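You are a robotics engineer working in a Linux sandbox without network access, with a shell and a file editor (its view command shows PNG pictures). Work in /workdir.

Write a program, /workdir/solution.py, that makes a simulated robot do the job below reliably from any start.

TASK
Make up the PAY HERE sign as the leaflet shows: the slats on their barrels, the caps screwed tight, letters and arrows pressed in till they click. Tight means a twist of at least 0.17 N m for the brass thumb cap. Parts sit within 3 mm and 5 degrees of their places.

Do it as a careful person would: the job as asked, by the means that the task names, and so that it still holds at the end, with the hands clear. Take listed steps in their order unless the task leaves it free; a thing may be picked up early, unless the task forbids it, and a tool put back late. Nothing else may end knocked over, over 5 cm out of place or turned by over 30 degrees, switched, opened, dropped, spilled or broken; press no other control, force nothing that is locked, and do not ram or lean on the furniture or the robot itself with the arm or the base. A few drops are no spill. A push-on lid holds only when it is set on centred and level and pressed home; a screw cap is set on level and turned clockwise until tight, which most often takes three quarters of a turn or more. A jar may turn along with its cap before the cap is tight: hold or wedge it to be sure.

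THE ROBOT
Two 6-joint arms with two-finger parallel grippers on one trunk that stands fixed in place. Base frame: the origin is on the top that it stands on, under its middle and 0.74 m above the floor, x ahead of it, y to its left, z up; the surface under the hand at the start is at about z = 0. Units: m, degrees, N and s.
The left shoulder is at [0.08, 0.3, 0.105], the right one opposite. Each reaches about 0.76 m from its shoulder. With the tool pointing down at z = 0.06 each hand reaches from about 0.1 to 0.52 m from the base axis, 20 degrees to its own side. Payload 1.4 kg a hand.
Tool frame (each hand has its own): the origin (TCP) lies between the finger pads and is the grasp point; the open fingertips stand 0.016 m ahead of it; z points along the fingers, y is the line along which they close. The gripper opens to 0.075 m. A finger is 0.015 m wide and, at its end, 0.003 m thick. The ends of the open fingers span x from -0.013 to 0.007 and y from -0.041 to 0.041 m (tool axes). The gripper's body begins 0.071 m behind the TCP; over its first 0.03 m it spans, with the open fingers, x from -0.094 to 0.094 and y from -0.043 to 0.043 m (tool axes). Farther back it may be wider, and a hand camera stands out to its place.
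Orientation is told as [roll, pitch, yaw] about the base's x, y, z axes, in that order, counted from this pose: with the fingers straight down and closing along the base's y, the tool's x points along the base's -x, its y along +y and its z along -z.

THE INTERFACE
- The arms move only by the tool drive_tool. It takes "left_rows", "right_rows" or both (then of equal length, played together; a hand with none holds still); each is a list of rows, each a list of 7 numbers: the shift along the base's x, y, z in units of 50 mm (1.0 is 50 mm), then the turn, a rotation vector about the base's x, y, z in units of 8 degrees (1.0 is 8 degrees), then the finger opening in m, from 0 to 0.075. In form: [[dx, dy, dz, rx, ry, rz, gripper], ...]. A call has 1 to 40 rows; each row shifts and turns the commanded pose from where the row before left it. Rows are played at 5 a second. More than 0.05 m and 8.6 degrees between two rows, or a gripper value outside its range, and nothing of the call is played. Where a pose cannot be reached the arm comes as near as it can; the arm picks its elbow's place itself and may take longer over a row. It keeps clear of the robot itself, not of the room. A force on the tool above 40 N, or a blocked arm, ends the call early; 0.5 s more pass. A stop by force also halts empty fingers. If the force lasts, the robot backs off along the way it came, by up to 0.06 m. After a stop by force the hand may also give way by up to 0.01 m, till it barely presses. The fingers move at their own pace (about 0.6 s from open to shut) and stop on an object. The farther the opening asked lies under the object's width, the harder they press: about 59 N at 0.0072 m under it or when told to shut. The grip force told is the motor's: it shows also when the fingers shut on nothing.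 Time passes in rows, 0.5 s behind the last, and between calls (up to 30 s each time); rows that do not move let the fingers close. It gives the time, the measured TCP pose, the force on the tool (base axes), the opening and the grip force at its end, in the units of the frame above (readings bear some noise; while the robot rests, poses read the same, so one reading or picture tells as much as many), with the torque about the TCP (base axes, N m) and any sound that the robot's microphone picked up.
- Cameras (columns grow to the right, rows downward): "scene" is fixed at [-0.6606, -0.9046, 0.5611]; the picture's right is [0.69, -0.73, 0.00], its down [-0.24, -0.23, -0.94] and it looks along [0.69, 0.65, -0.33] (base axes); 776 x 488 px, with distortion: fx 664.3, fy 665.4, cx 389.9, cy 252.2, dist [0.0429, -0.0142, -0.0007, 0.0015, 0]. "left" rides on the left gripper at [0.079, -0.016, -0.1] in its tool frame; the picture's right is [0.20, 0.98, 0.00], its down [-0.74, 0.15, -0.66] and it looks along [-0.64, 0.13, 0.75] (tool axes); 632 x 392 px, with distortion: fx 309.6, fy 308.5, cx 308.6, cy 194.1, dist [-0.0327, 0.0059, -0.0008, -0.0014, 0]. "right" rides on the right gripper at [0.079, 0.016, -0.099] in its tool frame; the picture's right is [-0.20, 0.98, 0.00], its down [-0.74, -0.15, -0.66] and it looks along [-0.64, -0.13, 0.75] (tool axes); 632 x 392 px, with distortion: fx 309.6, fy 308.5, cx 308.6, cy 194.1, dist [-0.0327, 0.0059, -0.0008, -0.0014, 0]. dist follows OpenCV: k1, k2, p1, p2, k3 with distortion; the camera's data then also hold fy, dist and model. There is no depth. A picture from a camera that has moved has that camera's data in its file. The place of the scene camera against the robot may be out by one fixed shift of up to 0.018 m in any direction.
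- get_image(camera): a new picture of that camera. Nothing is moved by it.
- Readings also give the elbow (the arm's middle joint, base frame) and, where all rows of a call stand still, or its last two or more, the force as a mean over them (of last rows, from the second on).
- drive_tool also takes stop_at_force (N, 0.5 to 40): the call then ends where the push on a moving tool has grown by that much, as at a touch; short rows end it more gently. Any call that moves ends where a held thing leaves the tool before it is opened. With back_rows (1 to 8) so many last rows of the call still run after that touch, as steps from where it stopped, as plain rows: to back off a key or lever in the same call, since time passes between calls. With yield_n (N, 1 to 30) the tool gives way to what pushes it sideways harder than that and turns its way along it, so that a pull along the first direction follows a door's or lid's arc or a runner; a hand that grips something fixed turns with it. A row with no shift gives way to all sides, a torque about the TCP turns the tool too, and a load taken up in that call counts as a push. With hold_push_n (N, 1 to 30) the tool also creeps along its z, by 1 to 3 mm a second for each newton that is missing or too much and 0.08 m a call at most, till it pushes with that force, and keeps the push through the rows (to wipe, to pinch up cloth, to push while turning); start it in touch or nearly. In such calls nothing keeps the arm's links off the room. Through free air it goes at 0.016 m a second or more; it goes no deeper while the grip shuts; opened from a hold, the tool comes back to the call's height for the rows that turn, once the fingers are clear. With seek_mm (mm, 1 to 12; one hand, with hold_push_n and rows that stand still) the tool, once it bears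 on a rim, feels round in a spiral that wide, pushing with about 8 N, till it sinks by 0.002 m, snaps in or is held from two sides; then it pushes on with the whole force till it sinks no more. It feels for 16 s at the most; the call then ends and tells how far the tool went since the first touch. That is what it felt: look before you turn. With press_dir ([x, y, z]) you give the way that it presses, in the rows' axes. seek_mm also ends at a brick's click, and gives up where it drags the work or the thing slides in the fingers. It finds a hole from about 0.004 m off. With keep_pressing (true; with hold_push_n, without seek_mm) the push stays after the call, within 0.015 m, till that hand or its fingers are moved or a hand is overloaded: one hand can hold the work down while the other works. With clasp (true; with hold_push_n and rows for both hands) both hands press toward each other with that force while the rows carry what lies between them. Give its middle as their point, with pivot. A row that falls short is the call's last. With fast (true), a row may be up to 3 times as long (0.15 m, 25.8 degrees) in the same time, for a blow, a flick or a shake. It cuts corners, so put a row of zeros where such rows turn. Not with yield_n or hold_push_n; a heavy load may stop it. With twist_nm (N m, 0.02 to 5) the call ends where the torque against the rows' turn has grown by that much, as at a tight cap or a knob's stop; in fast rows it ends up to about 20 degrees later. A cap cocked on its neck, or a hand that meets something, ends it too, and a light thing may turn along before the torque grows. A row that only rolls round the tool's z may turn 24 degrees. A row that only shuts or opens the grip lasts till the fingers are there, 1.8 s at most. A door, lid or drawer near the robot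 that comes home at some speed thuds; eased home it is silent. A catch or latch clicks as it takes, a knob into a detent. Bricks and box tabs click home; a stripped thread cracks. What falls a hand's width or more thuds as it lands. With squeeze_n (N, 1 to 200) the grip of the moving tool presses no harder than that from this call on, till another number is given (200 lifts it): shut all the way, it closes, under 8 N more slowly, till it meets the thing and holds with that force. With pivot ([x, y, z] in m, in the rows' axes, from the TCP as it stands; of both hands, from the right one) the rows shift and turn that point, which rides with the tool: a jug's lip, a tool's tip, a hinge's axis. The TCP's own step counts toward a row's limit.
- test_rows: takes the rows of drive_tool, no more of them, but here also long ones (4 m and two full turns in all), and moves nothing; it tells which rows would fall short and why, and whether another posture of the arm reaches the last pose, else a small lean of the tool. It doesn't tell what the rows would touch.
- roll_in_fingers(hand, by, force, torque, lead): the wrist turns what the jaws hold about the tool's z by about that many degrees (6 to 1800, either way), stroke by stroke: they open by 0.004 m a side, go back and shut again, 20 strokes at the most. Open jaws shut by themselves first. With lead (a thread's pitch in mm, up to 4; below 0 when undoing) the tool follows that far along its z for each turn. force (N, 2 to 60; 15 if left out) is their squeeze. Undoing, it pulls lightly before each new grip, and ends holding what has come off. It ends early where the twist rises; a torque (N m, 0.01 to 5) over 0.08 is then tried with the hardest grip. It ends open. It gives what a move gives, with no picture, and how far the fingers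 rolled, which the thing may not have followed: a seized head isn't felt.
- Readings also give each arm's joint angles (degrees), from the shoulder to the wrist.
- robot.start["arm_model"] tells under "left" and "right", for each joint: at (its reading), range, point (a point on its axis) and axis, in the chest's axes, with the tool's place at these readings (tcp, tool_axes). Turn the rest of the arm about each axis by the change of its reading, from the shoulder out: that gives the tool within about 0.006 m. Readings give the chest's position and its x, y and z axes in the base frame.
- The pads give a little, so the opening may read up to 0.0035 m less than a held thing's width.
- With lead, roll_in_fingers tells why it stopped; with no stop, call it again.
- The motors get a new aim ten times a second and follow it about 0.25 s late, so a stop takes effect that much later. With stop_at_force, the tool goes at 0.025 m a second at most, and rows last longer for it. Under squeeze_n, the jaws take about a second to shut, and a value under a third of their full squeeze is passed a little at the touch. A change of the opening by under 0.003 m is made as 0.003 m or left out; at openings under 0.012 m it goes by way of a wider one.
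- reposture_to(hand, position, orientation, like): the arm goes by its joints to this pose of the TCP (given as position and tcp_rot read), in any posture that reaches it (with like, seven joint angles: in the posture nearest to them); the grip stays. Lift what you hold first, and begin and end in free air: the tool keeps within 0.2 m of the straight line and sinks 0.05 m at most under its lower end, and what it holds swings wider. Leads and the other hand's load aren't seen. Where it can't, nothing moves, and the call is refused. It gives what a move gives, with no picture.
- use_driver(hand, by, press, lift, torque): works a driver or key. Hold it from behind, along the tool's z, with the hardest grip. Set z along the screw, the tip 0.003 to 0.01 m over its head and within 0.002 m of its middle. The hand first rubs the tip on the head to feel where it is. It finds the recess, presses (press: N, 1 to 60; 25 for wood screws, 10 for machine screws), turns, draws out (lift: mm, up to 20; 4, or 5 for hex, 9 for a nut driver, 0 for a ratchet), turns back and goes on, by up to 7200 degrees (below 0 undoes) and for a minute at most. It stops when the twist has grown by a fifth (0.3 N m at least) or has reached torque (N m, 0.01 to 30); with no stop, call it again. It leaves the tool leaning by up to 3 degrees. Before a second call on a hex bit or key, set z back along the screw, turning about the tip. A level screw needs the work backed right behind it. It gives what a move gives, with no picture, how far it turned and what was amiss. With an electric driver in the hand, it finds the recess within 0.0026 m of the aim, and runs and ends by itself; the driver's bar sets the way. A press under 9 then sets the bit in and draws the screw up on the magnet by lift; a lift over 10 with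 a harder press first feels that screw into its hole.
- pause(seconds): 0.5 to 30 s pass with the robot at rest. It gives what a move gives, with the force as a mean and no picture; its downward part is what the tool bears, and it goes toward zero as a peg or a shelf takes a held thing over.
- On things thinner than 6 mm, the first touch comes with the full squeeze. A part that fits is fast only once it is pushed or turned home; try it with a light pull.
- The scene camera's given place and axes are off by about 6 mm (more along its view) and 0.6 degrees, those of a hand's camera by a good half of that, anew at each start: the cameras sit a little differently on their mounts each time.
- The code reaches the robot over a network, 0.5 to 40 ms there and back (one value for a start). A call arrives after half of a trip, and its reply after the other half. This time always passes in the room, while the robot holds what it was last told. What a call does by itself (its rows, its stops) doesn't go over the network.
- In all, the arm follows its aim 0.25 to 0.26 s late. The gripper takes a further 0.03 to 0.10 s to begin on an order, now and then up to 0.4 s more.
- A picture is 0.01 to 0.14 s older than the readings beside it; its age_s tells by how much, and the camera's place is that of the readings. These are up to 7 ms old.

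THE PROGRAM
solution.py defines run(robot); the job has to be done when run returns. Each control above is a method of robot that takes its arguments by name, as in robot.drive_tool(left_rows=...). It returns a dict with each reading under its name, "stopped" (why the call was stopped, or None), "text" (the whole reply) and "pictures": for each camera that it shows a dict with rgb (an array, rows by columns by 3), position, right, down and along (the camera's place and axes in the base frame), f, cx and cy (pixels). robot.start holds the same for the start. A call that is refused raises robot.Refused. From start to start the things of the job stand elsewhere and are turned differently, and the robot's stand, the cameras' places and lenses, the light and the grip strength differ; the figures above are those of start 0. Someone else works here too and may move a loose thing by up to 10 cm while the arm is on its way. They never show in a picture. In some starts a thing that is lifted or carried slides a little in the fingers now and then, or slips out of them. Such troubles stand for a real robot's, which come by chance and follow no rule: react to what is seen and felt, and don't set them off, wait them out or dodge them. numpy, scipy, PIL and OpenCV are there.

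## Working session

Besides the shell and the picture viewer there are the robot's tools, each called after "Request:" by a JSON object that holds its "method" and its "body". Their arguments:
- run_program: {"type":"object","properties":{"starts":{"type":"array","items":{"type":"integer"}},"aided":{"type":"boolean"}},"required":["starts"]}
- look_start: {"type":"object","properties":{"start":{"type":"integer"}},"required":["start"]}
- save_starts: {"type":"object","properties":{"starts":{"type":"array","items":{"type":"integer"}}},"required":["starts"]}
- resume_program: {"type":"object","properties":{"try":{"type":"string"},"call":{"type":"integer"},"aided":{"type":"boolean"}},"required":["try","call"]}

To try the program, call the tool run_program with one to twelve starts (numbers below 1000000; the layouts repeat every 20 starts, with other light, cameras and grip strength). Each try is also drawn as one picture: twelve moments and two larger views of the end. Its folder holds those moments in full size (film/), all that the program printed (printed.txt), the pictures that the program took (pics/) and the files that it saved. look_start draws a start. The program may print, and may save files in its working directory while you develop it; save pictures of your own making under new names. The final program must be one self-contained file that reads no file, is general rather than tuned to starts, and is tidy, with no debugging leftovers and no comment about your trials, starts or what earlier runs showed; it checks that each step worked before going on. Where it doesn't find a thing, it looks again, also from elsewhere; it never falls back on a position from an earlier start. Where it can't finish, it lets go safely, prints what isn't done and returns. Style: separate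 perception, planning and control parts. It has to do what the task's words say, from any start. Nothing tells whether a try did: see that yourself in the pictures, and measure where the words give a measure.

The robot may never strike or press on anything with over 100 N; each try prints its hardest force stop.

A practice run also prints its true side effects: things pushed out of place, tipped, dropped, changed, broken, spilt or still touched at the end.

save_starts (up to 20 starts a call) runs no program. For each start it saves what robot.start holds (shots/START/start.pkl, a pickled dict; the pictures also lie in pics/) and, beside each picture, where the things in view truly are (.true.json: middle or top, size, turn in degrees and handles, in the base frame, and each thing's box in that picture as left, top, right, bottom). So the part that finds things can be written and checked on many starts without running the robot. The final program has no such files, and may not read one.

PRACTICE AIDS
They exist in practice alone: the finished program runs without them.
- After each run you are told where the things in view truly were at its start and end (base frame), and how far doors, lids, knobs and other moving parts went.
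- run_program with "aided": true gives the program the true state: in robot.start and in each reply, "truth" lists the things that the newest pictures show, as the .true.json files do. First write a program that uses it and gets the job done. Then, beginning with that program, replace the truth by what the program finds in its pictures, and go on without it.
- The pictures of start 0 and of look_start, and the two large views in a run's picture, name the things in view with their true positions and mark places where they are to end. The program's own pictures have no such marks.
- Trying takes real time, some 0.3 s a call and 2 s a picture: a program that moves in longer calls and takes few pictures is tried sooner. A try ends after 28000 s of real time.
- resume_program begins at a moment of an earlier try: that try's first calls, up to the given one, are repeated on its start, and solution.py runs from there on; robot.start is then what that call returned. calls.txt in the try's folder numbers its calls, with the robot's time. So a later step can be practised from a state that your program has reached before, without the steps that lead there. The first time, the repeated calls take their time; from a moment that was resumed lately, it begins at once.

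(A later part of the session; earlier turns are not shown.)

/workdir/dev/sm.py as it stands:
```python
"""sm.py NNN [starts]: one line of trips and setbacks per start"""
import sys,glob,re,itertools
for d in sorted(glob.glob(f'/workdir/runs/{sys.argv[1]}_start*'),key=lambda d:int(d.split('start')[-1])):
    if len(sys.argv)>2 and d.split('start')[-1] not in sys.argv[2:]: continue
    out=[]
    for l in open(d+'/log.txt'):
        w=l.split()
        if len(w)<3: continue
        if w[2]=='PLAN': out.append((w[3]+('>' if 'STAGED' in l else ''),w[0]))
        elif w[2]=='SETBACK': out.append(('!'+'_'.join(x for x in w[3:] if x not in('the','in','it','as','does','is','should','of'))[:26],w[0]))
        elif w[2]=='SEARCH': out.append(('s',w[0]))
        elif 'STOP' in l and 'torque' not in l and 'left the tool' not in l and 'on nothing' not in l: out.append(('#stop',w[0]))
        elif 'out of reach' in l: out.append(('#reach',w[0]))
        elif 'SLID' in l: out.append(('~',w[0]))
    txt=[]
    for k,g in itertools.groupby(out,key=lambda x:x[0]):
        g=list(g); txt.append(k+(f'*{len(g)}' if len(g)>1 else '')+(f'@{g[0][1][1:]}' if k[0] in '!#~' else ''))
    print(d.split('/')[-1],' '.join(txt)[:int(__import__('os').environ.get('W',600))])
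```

Request:
{"method": "run_program", "body": {"starts": [10,11,12,13,14,15,16,17,18,19], "aided": true}}

```text
start 10: the program ran to its end; ended at 1847 s after 1149 calls; force stops 0; side effects: none; picture: runs/014_start10/film.png
truly, at the start (base frame, m): brass barrel middle [0.49, -0.213, 0.01], turned 58.0 degrees; brass barrel middle [0.35, -0.338, 0.01], turned 32.0 degrees; brass barrel middle [0.241, -0.533, 0.01], turned 55.0 degrees; brass barrel middle [0.475, -0.344, 0.01], turned -57.0 degrees; oak slat middle [0.387, 0.18, 0.006], turned 1.0 degrees; walnut slat middle [0.38, -0.276, 0.006], turned 0.0 degrees; brass thumb cap middle [0.431, -0.397, 0.007], turned 123.0 degrees; brass thumb cap middle [0.527, -0.336, 0.007], turned 18.0 degrees; brass thumb cap middle [0.278, -0.339, 0.007], turned -106.0 degrees; brass thumb cap middle [0.369, -0.456, 0.007], turned -27.0 degrees; red arrow middle [0.196, 0.461, 0.01], turned -161.0 degrees; p-shaped letter middle [0.501, 0.393, 0.01], turned -65.0 degrees; a-shaped letter middle [0.27, 0.326, 0.014], turned -90.0 degrees; y-shaped letter middle [0.461, 0.089, 0.009], turned 150.0 degrees; red arrow middle [0.153, 0.187, 0.01], turned -34.0 degrees; h-shaped letter middle [0.156, 0.247, 0.01], turned 89.0 degrees
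truly, at the end (base frame, m): brass barrel middle [0.295, -0.099, 0.028], turned 31.0 degrees; brass barrel middle [0.371, -0.097, 0.028], turned 57.0 degrees; oak slat middle [0.371, 0.038, 0.044], turned -90.0 degrees; walnut slat middle [0.294, 0.037, 0.044], turned -90.0 degrees; brass thumb cap middle [0.371, -0.098, 0.057], turned 148.0 degrees; brass thumb cap middle [0.369, 0.174, 0.057], turned -147.0 degrees; brass thumb cap middle [0.295, -0.098, 0.057], turned 9.0 degrees; red arrow middle [0.367, -0.147, 0.009], turned -91.0 degrees; p-shaped letter middle [0.37, 0.086, 0.052], turned -90.0 degrees; a-shaped letter middle [0.17, 0.095, 0.009], turned -2.0 degrees; y-shaped letter middle [0.216, -0.006, 0.009], turned 179.0 degrees; red arrow middle [0.37, 0.134, 0.052], turned -89.0 degrees; h-shaped letter middle [0.156, 0.247, 0.01], turned 89.0 degrees; e-shaped letter middle [0.532, 0.26, 0.01], turned -112.0 degrees; letter holder middle [0.345, 0.326, 0.006], turned -90.0 degrees; sign back board middle [0.332, 0.038, 0.029], turned -90.0 degrees
Not fitted: A, Y, H, E, R, E

start 11: the program ran to its end; ended at 1814 s after 938 calls; force stops 0; side effects: sg p2 is still touched; picture: runs/014_start11/film.png
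truly, at the start (base frame, m): brass barrel middle [0.313, -0.258, 0.01], turned 57.0 degrees; brass barrel middle [0.382, -0.293, 0.01], turned 123.0 degrees; brass barrel middle [0.429, -0.235, 0.01], turned 26.0 degrees; brass barrel middle [0.587, -0.105, 0.01], turned 118.0 degrees; oak slat middle [0.38, 0.376, 0.006], turned 0.0 degrees; walnut slat middle [0.369, -0.129, 0.006], turned 5.0 degrees; brass thumb cap middle [0.204, -0.213, 0.007], turned -148.0 degrees; brass thumb cap middle [0.381, -0.217, 0.007], turned 156.0 degrees; brass thumb cap middle [0.322, -0.204, 0.007], turned -168.0 degrees; brass thumb cap middle [0.128, -0.023, 0.007], turned 138.0 degrees; red arrow middle [0.532, 0.576, 0.01], turned -44.0 degrees; p-shaped letter middle [0.492, 0.684, 0.01], turned 155.0 degrees; a-shaped letter middle [0.185, 0.421, 0.009], turned -109.0 degrees; y-shaped letter middle [0.515, 0.496, 0.009], turned 48.0 degrees; red arrow middle [0.27, 0.586, 0.014], turned -90.0 degrees; h-shaped letter middle [0.075, 0.612, 0.01], turned 101.0 degrees
truly, at the end (base frame, m): brass barrel middle [0.35, 0.291, 0.028], turned 26.0 degrees; brass barrel middle [0.273, 0.29, 0.028], turned -27.0 degrees; oak slat middle [0.351, 0.155, 0.044], turned -89.0 degrees; walnut slat middle [0.275, 0.153, 0.044], turned -89.0 degrees; brass thumb cap middle [0.273, 0.29, 0.057], turned -16.0 degrees; brass thumb cap middle [0.352, 0.018, 0.057], turned -18.0 degrees; red arrow middle [0.529, 0.582, 0.009], turned -42.0 degrees; p-shaped letter middle [0.174, 0.448, 0.079], turned 57.0 degrees; a-shaped letter middle [0.351, 0.155, 0.052], turned -89.0 degrees; y-shaped letter middle [0.352, 0.107, 0.052], turned -90.0 degrees; h-shaped letter middle [0.075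, 0.612, 0.01], turned 101.0 degrees; e-shaped letter middle [0.42, 0.526, 0.014], turned -90.0 degrees; r-shaped letter middle [0.173, 0.565, 0.01], turned -169.0 degrees; e-shaped letter middle [0.302, 0.665, 0.01], turned -100.0 degrees; letter holder middle [0.345, 0.526, 0.006], turned -90.0 degrees; sign back board middle [0.313, 0.154, 0.029], turned -89.0 degrees
Not fitted: arrow, H, E, R, E

start 12: the program ran to its end; ended at 1578 s after 984 calls; force stops 1, the hardest at 40 N; side effects: none; picture: runs/014_start12/film.png
truly, at the start (base frame, m): brass barrel middle [0.148, -0.194, 0.01], turned -49.0 degrees; brass barrel middle [0.414, -0.308, 0.01], turned -72.0 degrees; brass barrel middle [0.459, -0.151, 0.01], turned 38.0 degrees; brass barrel middle [0.283, -0.295, 0.01], turned -79.0 degrees; oak slat middle [0.276, 0.433, 0.006], turned 1.0 degrees; walnut slat middle [0.316, -0.047, 0.006], turned -176.0 degrees; brass thumb cap middle [0.149, 0.217, 0.007], turned 8.0 degrees; brass thumb cap middle [0.368, -0.201, 0.007], turned 140.0 degrees; brass thumb cap middle [0.221, -0.172, 0.007], turned -55.0 degrees; brass thumb cap middle [0.388, -0.118, 0.007], turned -124.0 degrees; red arrow middle [0.29, 0.517, 0.014], turned -89.0 degrees; p-shaped letter middle [0.427, 0.347, 0.01], turned 157.0 degrees; a-shaped letter middle [0.354, 0.76, 0.009], turned -111.0 degrees; y-shaped letter middle [0.475, 0.543, 0.009], turned 112.0 degrees; red arrow middle [0.442, 0.67, 0.01], turned -102.0 degrees; h-shaped letter middle [0.044, 0.5, 0.01], turned 34.0 degrees
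truly, at the end (base frame, m): brass barrel middle [0.228, 0.065, 0.028], turned -94.0 degrees; brass barrel middle [0.304, 0.065, 0.028], turned -82.0 degrees; brass barrel middle [0.304, 0.336, 0.028], turned 113.0 degrees; oak slat middle [0.304, 0.201, 0.044], turned -90.0 degrees; walnut slat middle [0.228, 0.201, 0.044], turned -90.0 degrees; brass thumb cap middle [0.228, 0.337, 0.057], turned 33.0 degrees; brass thumb cap middle [0.304, 0.337, 0.057], turned 165.0 degrees; brass thumb cap middle [0.228, 0.065, 0.057], turned 43.0 degrees; brass thumb cap middle [0.304, 0.065, 0.057], turned -106.0 degrees; red arrow middle [0.305, 0.297, 0.052], turned -91.0 degrees; p-shaped letter middle [0.304, 0.249, 0.052], turned -91.0 degrees; a-shaped letter middle [0.304, 0.201, 0.052], turned -90.0 degrees; y-shaped letter middle [0.304, 0.153, 0.052], turned -90.0 degrees; red arrow middle [0.304, 0.105, 0.052], turned -89.0 degrees; h-shaped letter middle [0.229, 0.273, 0.052], turned -90.0 degrees; e-shaped letter middle [0.228, 0.129, 0.053], turned -90.0 degrees
The sign is made up.

start 13: the program ran to its end; ended at 1510 s after 761 calls; force stops 0; side effects: none; picture: runs/014_start13/film.png
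truly, at the start (base frame, m): brass barrel middle [0.486, -0.352, 0.01], turned 114.0 degrees; brass barrel middle [0.448, -0.179, 0.01], turned -177.0 degrees; brass barrel middle [0.447, -0.072, 0.01], turned 109.0 degrees; brass barrel middle [0.337, -0.359, 0.01], turned -51.0 degrees; oak slat middle [0.297, 0.178, 0.006], turned 0.0 degrees; walnut slat middle [0.376, -0.271, 0.006], turned -4.0 degrees; brass thumb cap middle [0.505, -0.132, 0.007], turned 118.0 degrees; brass thumb cap middle [0.227, -0.403, 0.007], turned 8.0 degrees; brass thumb cap middle [0.34, -0.427, 0.007], turned 85.0 degrees; red arrow middle [0.167, 0.301, 0.01], turned 84.0 degrees; p-shaped letter middle [0.306, 0.456, 0.01], turned -120.0 degrees; a-shaped letter middle [0.172, 0.036, 0.009], turned -178.0 degrees; y-shaped letter middle [0.456, 0.051, 0.009], turned 88.0 degrees; red arrow middle [0.487, 0.46, 0.01], turned -119.0 degrees; h-shaped letter middle [0.27, 0.266, 0.014], turned -90.0 degrees; e-shaped letter middle [0.503, 0.379, 0.01], turned -90.0 degrees
truly, at the end (base frame, m): brass barrel middle [0.349, -0.192, 0.028], turned -165.0 degrees; brass barrel middle [0.272, -0.197, 0.028], turned -21.0 degrees; oak slat middle [0.339, -0.055, 0.044], turned -86.0 degrees; walnut slat middle [0.263, -0.062, 0.044], turned -86.0 degrees; brass thumb cap middle [0.254, 0.075, 0.057], turned 58.0 degrees; brass thumb cap middle [0.273, -0.197, 0.057], turned 147.0 degrees; brass thumb cap middle [0.245, 0.034, 0.062], turned -108.0 degrees; brass thumb cap middle [0.349, -0.191, 0.057], turned -154.0 degrees; red arrow middle [0.167, 0.301, 0.01], turned 84.0 degrees; p-shaped letter middle [0.306, 0.456, 0.01], turned -120.0 degrees; a-shaped letter middle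 [0.172, 0.036, 0.009], turned -178.0 degrees; red arrow middle [0.487, 0.46, 0.01], turned -119.0 degrees; h-shaped letter middle [0.27, 0.266, 0.014], turned -90.0 degrees; e-shaped letter middle [0.503, 0.379, 0.01], turned -90.0 degrees; r-shaped letter middle [0.532, 0.286, 0.01], turned 26.0 degrees; e-shaped letter middle [0.345, 0.326, 0.014], turned -90.0 degrees
Not fitted: cap, arrow, P, A, Y, arrow, H, E, R, E

start 14: the program ran to its end; ended at 263 s after 207 calls; force stops 0; side effects: none; picture: runs/014_start14/film.png
truly, at the start (base frame, m): brass barrel middle [0.061, 0.053, 0.01], turned 11.0 degrees; brass barrel middle [0.384, -0.296, 0.01], turned 9.0 degrees; brass barrel middle [0.363, -0.179, 0.01], turned -101.0 degrees; brass barrel middle [0.47, 0.112, 0.01], turned 66.0 degrees; oak slat middle [0.38, 0.376, 0.006], turned 0.0 degrees; walnut slat middle [0.37, -0.091, 0.006], turned -4.0 degrees; brass thumb cap middle [0.526, -0.179, 0.007], turned 12.0 degrees; brass thumb cap middle [0.272, -0.275, 0.007], turned 108.0 degrees; brass thumb cap middle [0.396, -0.228, 0.007], turned 24.0 degrees; brass thumb cap middle [0.159, -0.255, 0.007], turned 109.0 degrees; red arrow middle [0.124, 0.472, 0.01], turned -8.0 degrees; p-shaped letter middle [0.535, 0.602, 0.01], turned 135.0 degrees; a-shaped letter middle [0.27, 0.526, 0.014], turned -90.0 degrees; y-shaped letter middle [0.498, 0.447, 0.009], turned 3.0 degrees; red arrow middle [0.182, 0.236, 0.01], turned 97.0 degrees; h-shaped letter middle [0.062, 0.456, 0.01], turned 31.0 degrees
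truly, at the end (base frame, m): brass barrel middle [0.353, 0.285, 0.028], turned 97.0 degrees; oak slat middle [0.353, 0.149, 0.044], turned -90.0 degrees; walnut slat middle [0.277, 0.149, 0.052], turned -90.0 degrees; brass thumb cap middle [0.526, -0.179, 0.007], turned 12.0 degrees; brass thumb cap middle [0.272, -0.275, 0.007], turned 108.0 degrees; brass thumb cap middle [0.396, -0.228, 0.007], turned 24.0 degrees; brass thumb cap middle [0.159, -0.255, 0.007], turned 109.0 degrees; red arrow middle [0.124, 0.472, 0.01], turned -8.0 degrees; p-shaped letter middle [0.535, 0.602, 0.01], turned 135.0 degrees; a-shaped letter middle [0.27, 0.526, 0.014], turned -90.0 degrees; y-shaped letter middle [0.498, 0.447, 0.009], turned 3.0 degrees; red arrow middle [0.182, 0.236, 0.01], turned 97.0 degrees; h-shaped letter middle [0.062, 0.456, 0.01], turned 31.0 degrees; e-shaped letter middle [0.384, 0.681, 0.01], turned 167.0 degrees; r-shaped letter middle [0.14, 0.678, 0.01], turned 142.0 degrees; e-shaped letter middle [0.52, 0.505, 0.01], turned 165.0 degrees
Not fitted: walnut, cap, cap, cap, cap, arrow, P, A, Y, arrow, H, E, R, E

start 15: the program ran to its end; ended at 2055 s after 1168 calls; force stops 1, the hardest at 40 N; side effects: none; picture: runs/014_start15/film.png
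truly, at the start (base frame, m): brass barrel middle [0.421, 0.131, 0.01], turned 81.0 degrees; brass barrel middle [0.024, -0.13, 0.01], turned -177.0 degrees; brass barrel middle [0.507, -0.064, 0.01], turned 105.0 degrees; brass barrel middle [0.319, -0.252, 0.01], turned 120.0 degrees; oak slat middle [0.279, 0.437, 0.006], turned -3.0 degrees; walnut slat middle [0.315, -0.053, 0.006], turned 5.0 degrees; brass thumb cap middle [0.107, 0.008, 0.007], turned -79.0 degrees; brass thumb cap middle [0.407, -0.234, 0.007], turned -124.0 degrees; brass thumb cap middle [0.356, -0.339, 0.007], turned 115.0 degrees; brass thumb cap middle [0.343, -0.174, 0.007], turned 22.0 degrees; red arrow middle [0.295, 0.516, 0.014], turned -90.0 degrees; p-shaped letter middle [0.37, 0.636, 0.014], turned -90.0 degrees; a-shaped letter middle [0.587, 0.481, 0.009], turned -107.0 degrees; y-shaped letter middle [0.37, 0.516, 0.014], turned -90.0 degrees; red arrow middle [0.468, 0.646, 0.01], turned -89.0 degrees; h-shaped letter middle [0.36, 0.713, 0.01], turned 7.0 degrees
truly, at the end (base frame, m): brass barrel middle [0.278, 0.056, 0.028], turned -148.0 degrees; brass barrel middle [0.202, 0.061, 0.028], turned -146.0 degrees; brass barrel middle [0.295, 0.328, 0.028], turned -117.0 degrees; brass barrel middle [0.22, 0.332, 0.028], turned -130.0 degrees; oak slat middle [0.287, 0.192, 0.044], turned -94.0 degrees; walnut slat middle [0.212, 0.197, 0.044], turned -94.0 degrees; brass thumb cap middle [0.203, 0.061, 0.057], turned -15.0 degrees; brass thumb cap middle [0.296, 0.328, 0.057], turned -113.0 degrees; brass thumb cap middle [0.22, 0.333, 0.057], turned -177.0 degrees; brass thumb cap middle [0.279, 0.057, 0.057], turned -126.0 degrees; red arrow middle [0.294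, 0.288, 0.052], turned -94.0 degrees; p-shaped letter middle [0.29, 0.24, 0.052], turned -94.0 degrees; a-shaped letter middle [0.287, 0.192, 0.052], turned -94.0 degrees; y-shaped letter middle [0.284, 0.144, 0.052], turned -94.0 degrees; red arrow middle [0.281, 0.096, 0.052], turned -93.0 degrees; h-shaped letter middle [0.216, 0.268, 0.052], turned -93.0 degrees
Not fitted: E

start 16: the program ran to its end; ended at 1489 s after 955 calls; force stops 0; side effects: none; picture: runs/014_start16/film.png
truly, at the start (base frame, m): brass barrel middle [0.428, -0.163, 0.01], turned 14.0 degrees; brass barrel middle [0.461, -0.502, 0.01], turned -76.0 degrees; brass barrel middle [0.456, -0.065, 0.01], turned -4.0 degrees; brass barrel middle [0.406, -0.256, 0.01], turned -23.0 degrees; oak slat middle [0.387, 0.171, 0.006], turned -1.0 degrees; walnut slat middle [0.324, -0.332, 0.006], turned -4.0 degrees; brass thumb cap middle [0.492, -0.154, 0.007], turned 167.0 degrees; brass thumb cap middle [0.361, -0.407, 0.007], turned 162.0 degrees; brass thumb cap middle [0.418, -0.409, 0.007], turned 12.0 degrees; brass thumb cap middle [0.284, -0.504, 0.007], turned -87.0 degrees; red arrow middle [0.496, 0.074, 0.01], turned -4.0 degrees; p-shaped letter middle [0.488, 0.413, 0.01], turned -7.0 degrees; a-shaped letter middle [0.324, 0.472, 0.009], turned -38.0 degrees; y-shaped letter middle [0.162, 0.476, 0.009], turned 73.0 degrees; red arrow middle [0.593, 0.201, 0.01], turned -157.0 degrees; h-shaped letter middle [0.121, 0.015, 0.01], turned 24.0 degrees
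truly, at the end (base frame, m): brass barrel middle [0.219, -0.104, 0.028], turned 12.0 degrees; brass barrel middle [0.059, 0.116, 0.028], turned 59.0 degrees; brass barrel middle [0.281, -0.06, 0.028], turned 26.0 degrees; oak slat middle [0.201, 0.05, 0.044], turned -54.0 degrees; walnut slat middle [0.14, 0.006, 0.044], turned -54.0 degrees; brass thumb cap middle [0.059, 0.116, 0.057], turned 22.0 degrees; brass thumb cap middle [0.219, -0.105, 0.057], turned 5.0 degrees; brass thumb cap middle [0.28, -0.06, 0.057], turned 65.0 degrees; brass thumb cap middle [0.121, 0.16, 0.057], turned 36.0 degrees; red arrow middle [0.145, 0.128, 0.053], turned -55.0 degrees; p-shaped letter middle [0.173, 0.09, 0.053], turned -54.0 degrees; a-shaped letter middle [0.201, 0.05, 0.052], turned -55.0 degrees; y-shaped letter middle [-0.002, 0.078, 0.009], turned -53.0 degrees; red arrow middle [0.593, 0.201, 0.01], turned -157.0 degrees; h-shaped letter middle [0.072, -0.01, 0.01], turned 33.0 degrees; e-shaped letter middle [0.06, 0.174, 0.01], turned 134.0 degrees
Not fitted: Y, arrow, H, E, R, E

start 17: the program crashed; ended at 1260 s after 702 calls; force stops 0; side effects: none; picture: runs/014_start17/film.png
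truly, at the start (base frame, m): brass barrel middle [0.442, 0.037, 0.01], turned 142.0 degrees; brass barrel middle [0.335, -0.189, 0.01], turned 63.0 degrees; brass barrel middle [0.24, -0.231, 0.01], turned 48.0 degrees; brass barrel middle [0.473, -0.14, 0.01], turned -26.0 degrees; oak slat middle [0.38, 0.376, 0.006], turned 0.0 degrees; walnut slat middle [0.336, -0.076, 0.006], turned -2.0 degrees; brass thumb cap middle [0.296, -0.238, 0.007], turned -179.0 degrees; brass thumb cap middle [0.269, -0.323, 0.007], turned -76.0 degrees; brass thumb cap middle [0.428, -0.233, 0.007], turned -17.0 degrees; brass thumb cap middle [0.177, 0.046, 0.007], turned -72.0 degrees; red arrow middle [0.536, 0.589, 0.01], turned 22.0 degrees; p-shaped letter middle [0.406, 0.578, 0.014], turned -88.0 degrees; a-shaped letter middle [0.154, 0.46, 0.009], turned -30.0 degrees; red arrow middle [0.296, 0.683, 0.01], turned -17.0 degrees; h-shaped letter middle [0.26, 0.452, 0.014], turned -88.0 degrees; e-shaped letter middle [0.452, 0.249, 0.01], turned 64.0 degrees
truly, at the end (base frame, m): brass barrel middle [0.275, 0.015, 0.028], turned -71.0 degrees; brass barrel middle [0.275, 0.286, 0.028], turned -10.0 degrees; brass barrel middle [0.35, 0.287, 0.028], turned 91.0 degrees; oak slat middle [0.352, 0.151, 0.044], turned -90.0 degrees; walnut slat middle [0.275, 0.151, 0.044], turned -90.0 degrees; brass thumb cap middle [0.352, 0.015, 0.057], turned -175.0 degrees; brass thumb cap middle [0.276, 0.014, 0.057], turned -72.0 degrees; red arrow middle [0.536, 0.589, 0.01], turned 22.0 degrees; a-shaped letter middle [0.352, 0.151, 0.052], turned -90.0 degrees; y-shaped letter middle [0.62, 0.422, 0.009], turned -20.0 degrees; h-shaped letter middle [0.26, 0.452, 0.014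], turned -88.0 degrees; e-shaped letter middle [0.452, 0.249, 0.01], turned 64.0 degrees; r-shaped letter middle [0.331, 0.574, 0.014], turned -88.0 degrees; e-shaped letter middle [0.333, 0.515, 0.014], turned -88.0 degrees; door plate carton middle [0.655, 0.59, 0.035], turned -93.0 degrees; letter holder middle [0.333, 0.515, 0.006], turned -88.0 degrees
Traceback (most recent call last):
  File "solution.py", line 2331, in run
    maker.make_sign()
    ~~~~~~~~~~~~~~~^^
  File "solution.py", line 2318, in make_sign
    if not self.complete(slots):
           ~~~~~~~~~~~~~^^^^^^^
  File "solution.py", line 2303, in complete
    self.carry_out(*plan)
    ~~~~~~~~~~~~~~^^^^^^^
  File "solution.py", line 2277, in carry_out
    self.pinch(part, slot, carry.grasp)
    ~~~~~~~~~~^^^^^^^^^^^^^^^^^^^^^^^^^
  File "solution.py", line 2030, in pinch
    self.relocate(part)
    ~~~~~~~~~~~~~^^^^^^
  File "solution.py", line 2006, in relocate
    if not self.world.find_again(self.look(), part):
           ~~~~~~~~~~~~~~~~~~~~~^^^^^^^^^^^^^^^^^^^
  File "solution.py", line 1411, in find_again
    T, fit = measure(view, part.kind, part.pose, view.cover(self.bodies(without=part)), 0.005)
             ~~~~~~~^^^^^^^^^^^^^^^^^^^^^^^^^^^^^^^^^^^^^^^^^^^^^^^^^^^^^^^^^^^^^^^^^^^^^^^^^^
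  File "solution.py", line 1085, in measure
    start, _ = best_match(view, edges_from, inv(view.camera) @ jiggled(guess, shift, pace, yaws), cover)
                                                               ~~~~~~~^^^^^^^^^^^^^^^^^^^^^^^^^^
  File "solution.py", line 663, in jiggled
    steps = np.arange(-round(shift / pace), round(shift / pace) + 1) * pace
                       ~~~~~^^^^^^^^^^^^^^
ValueError: cannot convert float NaN to integer

start 18: the program ran to its end; ended at 307 s after 239 calls; force stops 0; side effects: none; picture: runs/014_start18/film.png
truly, at the start (base frame, m): brass barrel middle [0.441, 0.17, 0.01], turned 21.0 degrees; brass barrel middle [0.531, -0.174, 0.01], turned -90.0 degrees; brass barrel middle [0.251, -0.308, 0.01], turned -31.0 degrees; brass barrel middle [0.406, -0.223, 0.01], turned 13.0 degrees; oak slat middle [0.38, 0.376, 0.006], turned 0.0 degrees; walnut slat middle [0.332, -0.06, 0.006], turned 0.0 degrees; brass thumb cap middle [0.49, -0.121, 0.007], turned 116.0 degrees; brass thumb cap middle [0.166, -0.16, 0.007], turned -23.0 degrees; brass thumb cap middle [0.451, 0.095, 0.007], turned 138.0 degrees; red arrow middle [0.36, 0.462, 0.014], turned -89.0 degrees; p-shaped letter middle [0.522, 0.579, 0.01], turned -59.0 degrees; a-shaped letter middle [0.597, 0.421, 0.009], turned 92.0 degrees; y-shaped letter middle [0.248, 0.672, 0.009], turned -64.0 degrees; red arrow middle [0.181, 0.282, 0.01], turned -153.0 degrees; h-shaped letter middle [0.153, 0.498, 0.01], turned -140.0 degrees; e-shaped letter middle [0.434, 0.523, 0.014], turned -89.0 degrees
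truly, at the end (base frame, m): brass barrel middle [0.353, 0.014, 0.028], turned -62.0 degrees; brass barrel middle [0.277, 0.286, 0.028], turned -124.0 degrees; brass barrel middle [0.277, 0.015, 0.028], turned 70.0 degrees; oak slat middle [0.353, 0.151, 0.044], turned -90.0 degrees; walnut slat middle [0.277, 0.151, 0.052], turned -90.0 degrees; brass thumb cap middle [0.317, -0.138, 0.007], turned -63.0 degrees; brass thumb cap middle [0.166, -0.16, 0.007], turned -23.0 degrees; brass thumb cap middle [0.451, 0.095, 0.007], turned 138.0 degrees; red arrow middle [0.36, 0.462, 0.014], turned -89.0 degrees; p-shaped letter middle [0.522, 0.579, 0.01], turned -59.0 degrees; a-shaped letter middle [0.597, 0.421, 0.009], turned 92.0 degrees; red arrow middle [0.181, 0.282, 0.01], turned -153.0 degrees; h-shaped letter middle [0.153, 0.498, 0.01], turned -140.0 degrees; e-shaped letter middle [0.434, 0.523, 0.014], turned -89.0 degrees; r-shaped letter middle [0.358, 0.582, 0.014], turned -89.0 degrees; e-shaped letter middle [0.359, 0.522, 0.014], turned -89.0 degrees
Not fitted: walnut, cap, cap, cap, cap, arrow, P, A, Y, arrow, H, E, R, E

start 19: the program ran to its end; ended at 2397 s after 1403 calls; force stops 3, the hardest at 40 N; side effects: none; picture: runs/014_start19/film.png
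truly, at the start (base frame, m): brass barrel middle [0.439, -0.03, 0.01], turned 69.0 degrees; brass barrel middle [0.365, -0.451, 0.01], turned 40.0 degrees; brass barrel middle [0.171, -0.32, 0.01], turned 176.0 degrees; brass barrel middle [0.544, -0.383, 0.01], turned 4.0 degrees; oak slat middle [0.38, 0.176, 0.006], turned 0.0 degrees; walnut slat middle [0.356, -0.279, 0.006], turned 0.0 degrees; brass thumb cap middle [0.22, -0.526, 0.007], turned -144.0 degrees; brass thumb cap middle [0.153, -0.243, 0.007], turned -16.0 degrees; brass thumb cap middle [0.424, -0.359, 0.007], turned -6.0 degrees; brass thumb cap middle [0.618, -0.293, 0.007], turned 2.0 degrees; red arrow middle [0.198, 0.376, 0.01], turned 3.0 degrees; p-shaped letter middle [0.525, 0.293, 0.01], turned 74.0 degrees; a-shaped letter middle [0.157, 0.173, 0.009], turned -168.0 degrees; y-shaped letter middle [0.285, 0.452, 0.009], turned 109.0 degrees; red arrow middle [0.188, 0.305, 0.01], turned -87.0 degrees; h-shaped letter middle [0.128, 0.378, 0.01], turned -7.0 degrees
truly, at the end (base frame, m): brass barrel middle [0.272, 0.09, 0.028], turned -123.0 degrees; oak slat middle [0.35, -0.044, 0.044], turned -90.0 degrees; walnut slat middle [0.274, -0.046, 0.044], turned -90.0 degrees; brass thumb cap middle [0.275, -0.181, 0.057], turned 76.0 degrees; brass thumb cap middle [0.273, 0.091, 0.057], turned -83.0 degrees; brass thumb cap middle [0.351, -0.181, 0.057], turned 107.0 degrees; brass thumb cap middle [0.349, 0.091, 0.057], turned -90.0 degrees; red arrow middle [0.35, 0.052, 0.052], turned -89.0 degrees; p-shaped letter middle [0.35, 0.004, 0.052], turned -89.0 degrees; a-shaped letter middle [0.35, -0.044, 0.052], turned -90.0 degrees; y-shaped letter middle [0.35, -0.092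, 0.052], turned -90.0 degrees; red arrow middle [0.323, -0.148, 0.053], turned -63.0 degrees; h-shaped letter middle [0.147, 0.062, 0.01], turned -120.0 degrees; e-shaped letter middle [0.275, -0.118, 0.052], turned -90.0 degrees; r-shaped letter middle [0.275, -0.07, 0.052], turned -90.0 degrees; e-shaped letter middle [0.274, -0.022, 0.052], turned -90.0 degrees
Not fitted: H
```

```bash
cd /workdir/dev && W=900 python3 sm.py 014
```

```text
014_start10 barrel*4 oak !oak_not_where_was@168 oak walnut> walnut cap*3 !plate_not_where_was@409 cap cap> !something_way@500 cap> cap arrow P A !plate_not_where_was@660 A !plate_not_where_was@690 arrow> arrow !plate_not_where_was@735 arrow A !plate_not_where_was@789 A !plate_not_where_was@813 Y> !Y_not_where_was@840 s*2 Y>*14
014_start11 barrel*2 barrel> barrel barrel> !barrel_not_where_was@160 barrel> !barrel_not_where_was@164 barrel> !fingers_did_not_get_round_@177 barrel> barrel oak walnut cap*2 cap> cap cap> cap Y A arrow*2 !arrow_not_where_was@681 s*2 arrow> !something_way@693 #reach@695 P> !P_not_where_was@697 s arrow> !arrow_not_where_was@703 s*41 P> P s*44
014_start12 barrel*2 !barrel_not_where_was@79 s barrel barrel> barrel barrel> barrel oak walnut cap*3 cap> cap Y arrow P arrow> ~@738 arrow !arrow_did_not_click@769 arrow A>*2 !A_not_fingers@830 A> !A_not_where_was@834 A> A H R #stop@923 E*2 ~@981
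014_start13 barrel*4 oak walnut> walnut cap*3 !plate_not_where_was@390 cap !something_way@487 cap !something_way@497 cap !something_way@508 cap !something_way@519 cap !something_way@527 cap !cap_not_where_was@531 s*32 cap s*36
014_start14 barrel !barrel_not_where_was@54 barrel*4 oak walnut
014_start15 barrel*2 barrel> barrel barrel> barrel oak walnut cap*2 cap> cap cap> cap arrow Y P arrow> arrow A> !something_way@815 A> !something_way@823 A> !A_not_where_was@829 s !part_slipped_out_fingers@832 s A> !something_way@855 A #stop@867 !something_way@871 A>*2 A #stop*2@920 E !E_not_where_was@939 s*29 E s R H s*35
014_start16 barrel*4 oak walnut> walnut cap*3 cap> cap arrow P A !plate_not_where_was@819 A !plate_not_where_was@844 Y> A Y !Y_not_where_was@903 #reach*2@904 Y> #reach@906 !way_was_blocked@906 #reach@908 Y> #reach@909 !way_was_blocked@909 #reach@911 Y> #reach@912 !way_was_blocked@912 #reach@914 Y> #reach@915 !way_was_blocked@915 #reach@917 Y> #reach@918 !way_was_blocked@918 #reach@920 Y> #reach@921 !way_was_blocked@921 #reach@923 Y> #reach@924 !way_was_blocked@924 #reach@926 Y> #reach@927 !way_was_blocked@927 #reach@929 Y> #reach@930 !way_was_blocked@930 #reach@932 Y> #reach@933 !way_was_blocked@933 #reach@935 Y> #reach@936 !way_was_blocked@936 #reach@938 Y> #reach@939 !way_was_blocked@939 #reach@941 Y> #reach@942 !way_was_blocked@942 #reach@944 Y> #reach@945 !way_was_blocked@945 #reach@947 Y> #reach@948 !way_was_blocked@948 #reach@950 Y> #reach@951 !way_was_blocked@951 #reach@953 Y> #reach@954 !way
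014_start17 s*5 barrel*2 barrel> barrel barrel> barrel oak walnut cap*2 cap> cap cap> cap A P ~@660 arrow*2
014_start18 barrel*3 barrel> barrel oak walnut
014_start19 barrel*4 oak walnut> walnut cap*3 !something_way@389 cap cap> !cap_not_where_was@446 cap> !cap_not_where_was@450 s cap> !cap_not_where_was@456 s cap> !cap_not_where_was@464 s cap> cap arrow P A> A !something_way@638 A !something_way@649 A> A #stop@710 Y arrow> arrow #stop@795 E #stop@826 R H #reach*4@852 !fingers_did_not_get_round_@856 E ~@873 H> H !plate_not_where_was@943 H !plate_not_where_was@968 H !something_way@992 H !something_way@1017 H !plate_not_where_was@1042 H !plate_not_where_was@1067 H !something_way@1093 H !plate_not_where_was@1118 H !plate_not_where_was@1144 H !plate_not_where_was@1166 H !something_way@1193 H !plate_not_where_was@1214 H !plate_not_where_was@1235 H !plate_not_where_was@1255 H !plate_not_where_was@1296 H !plate_not_where_was@1317 H !plate_not_where_was@1343 H !plate_not_where_was@1364 H !plate_not_where_was@1389
```

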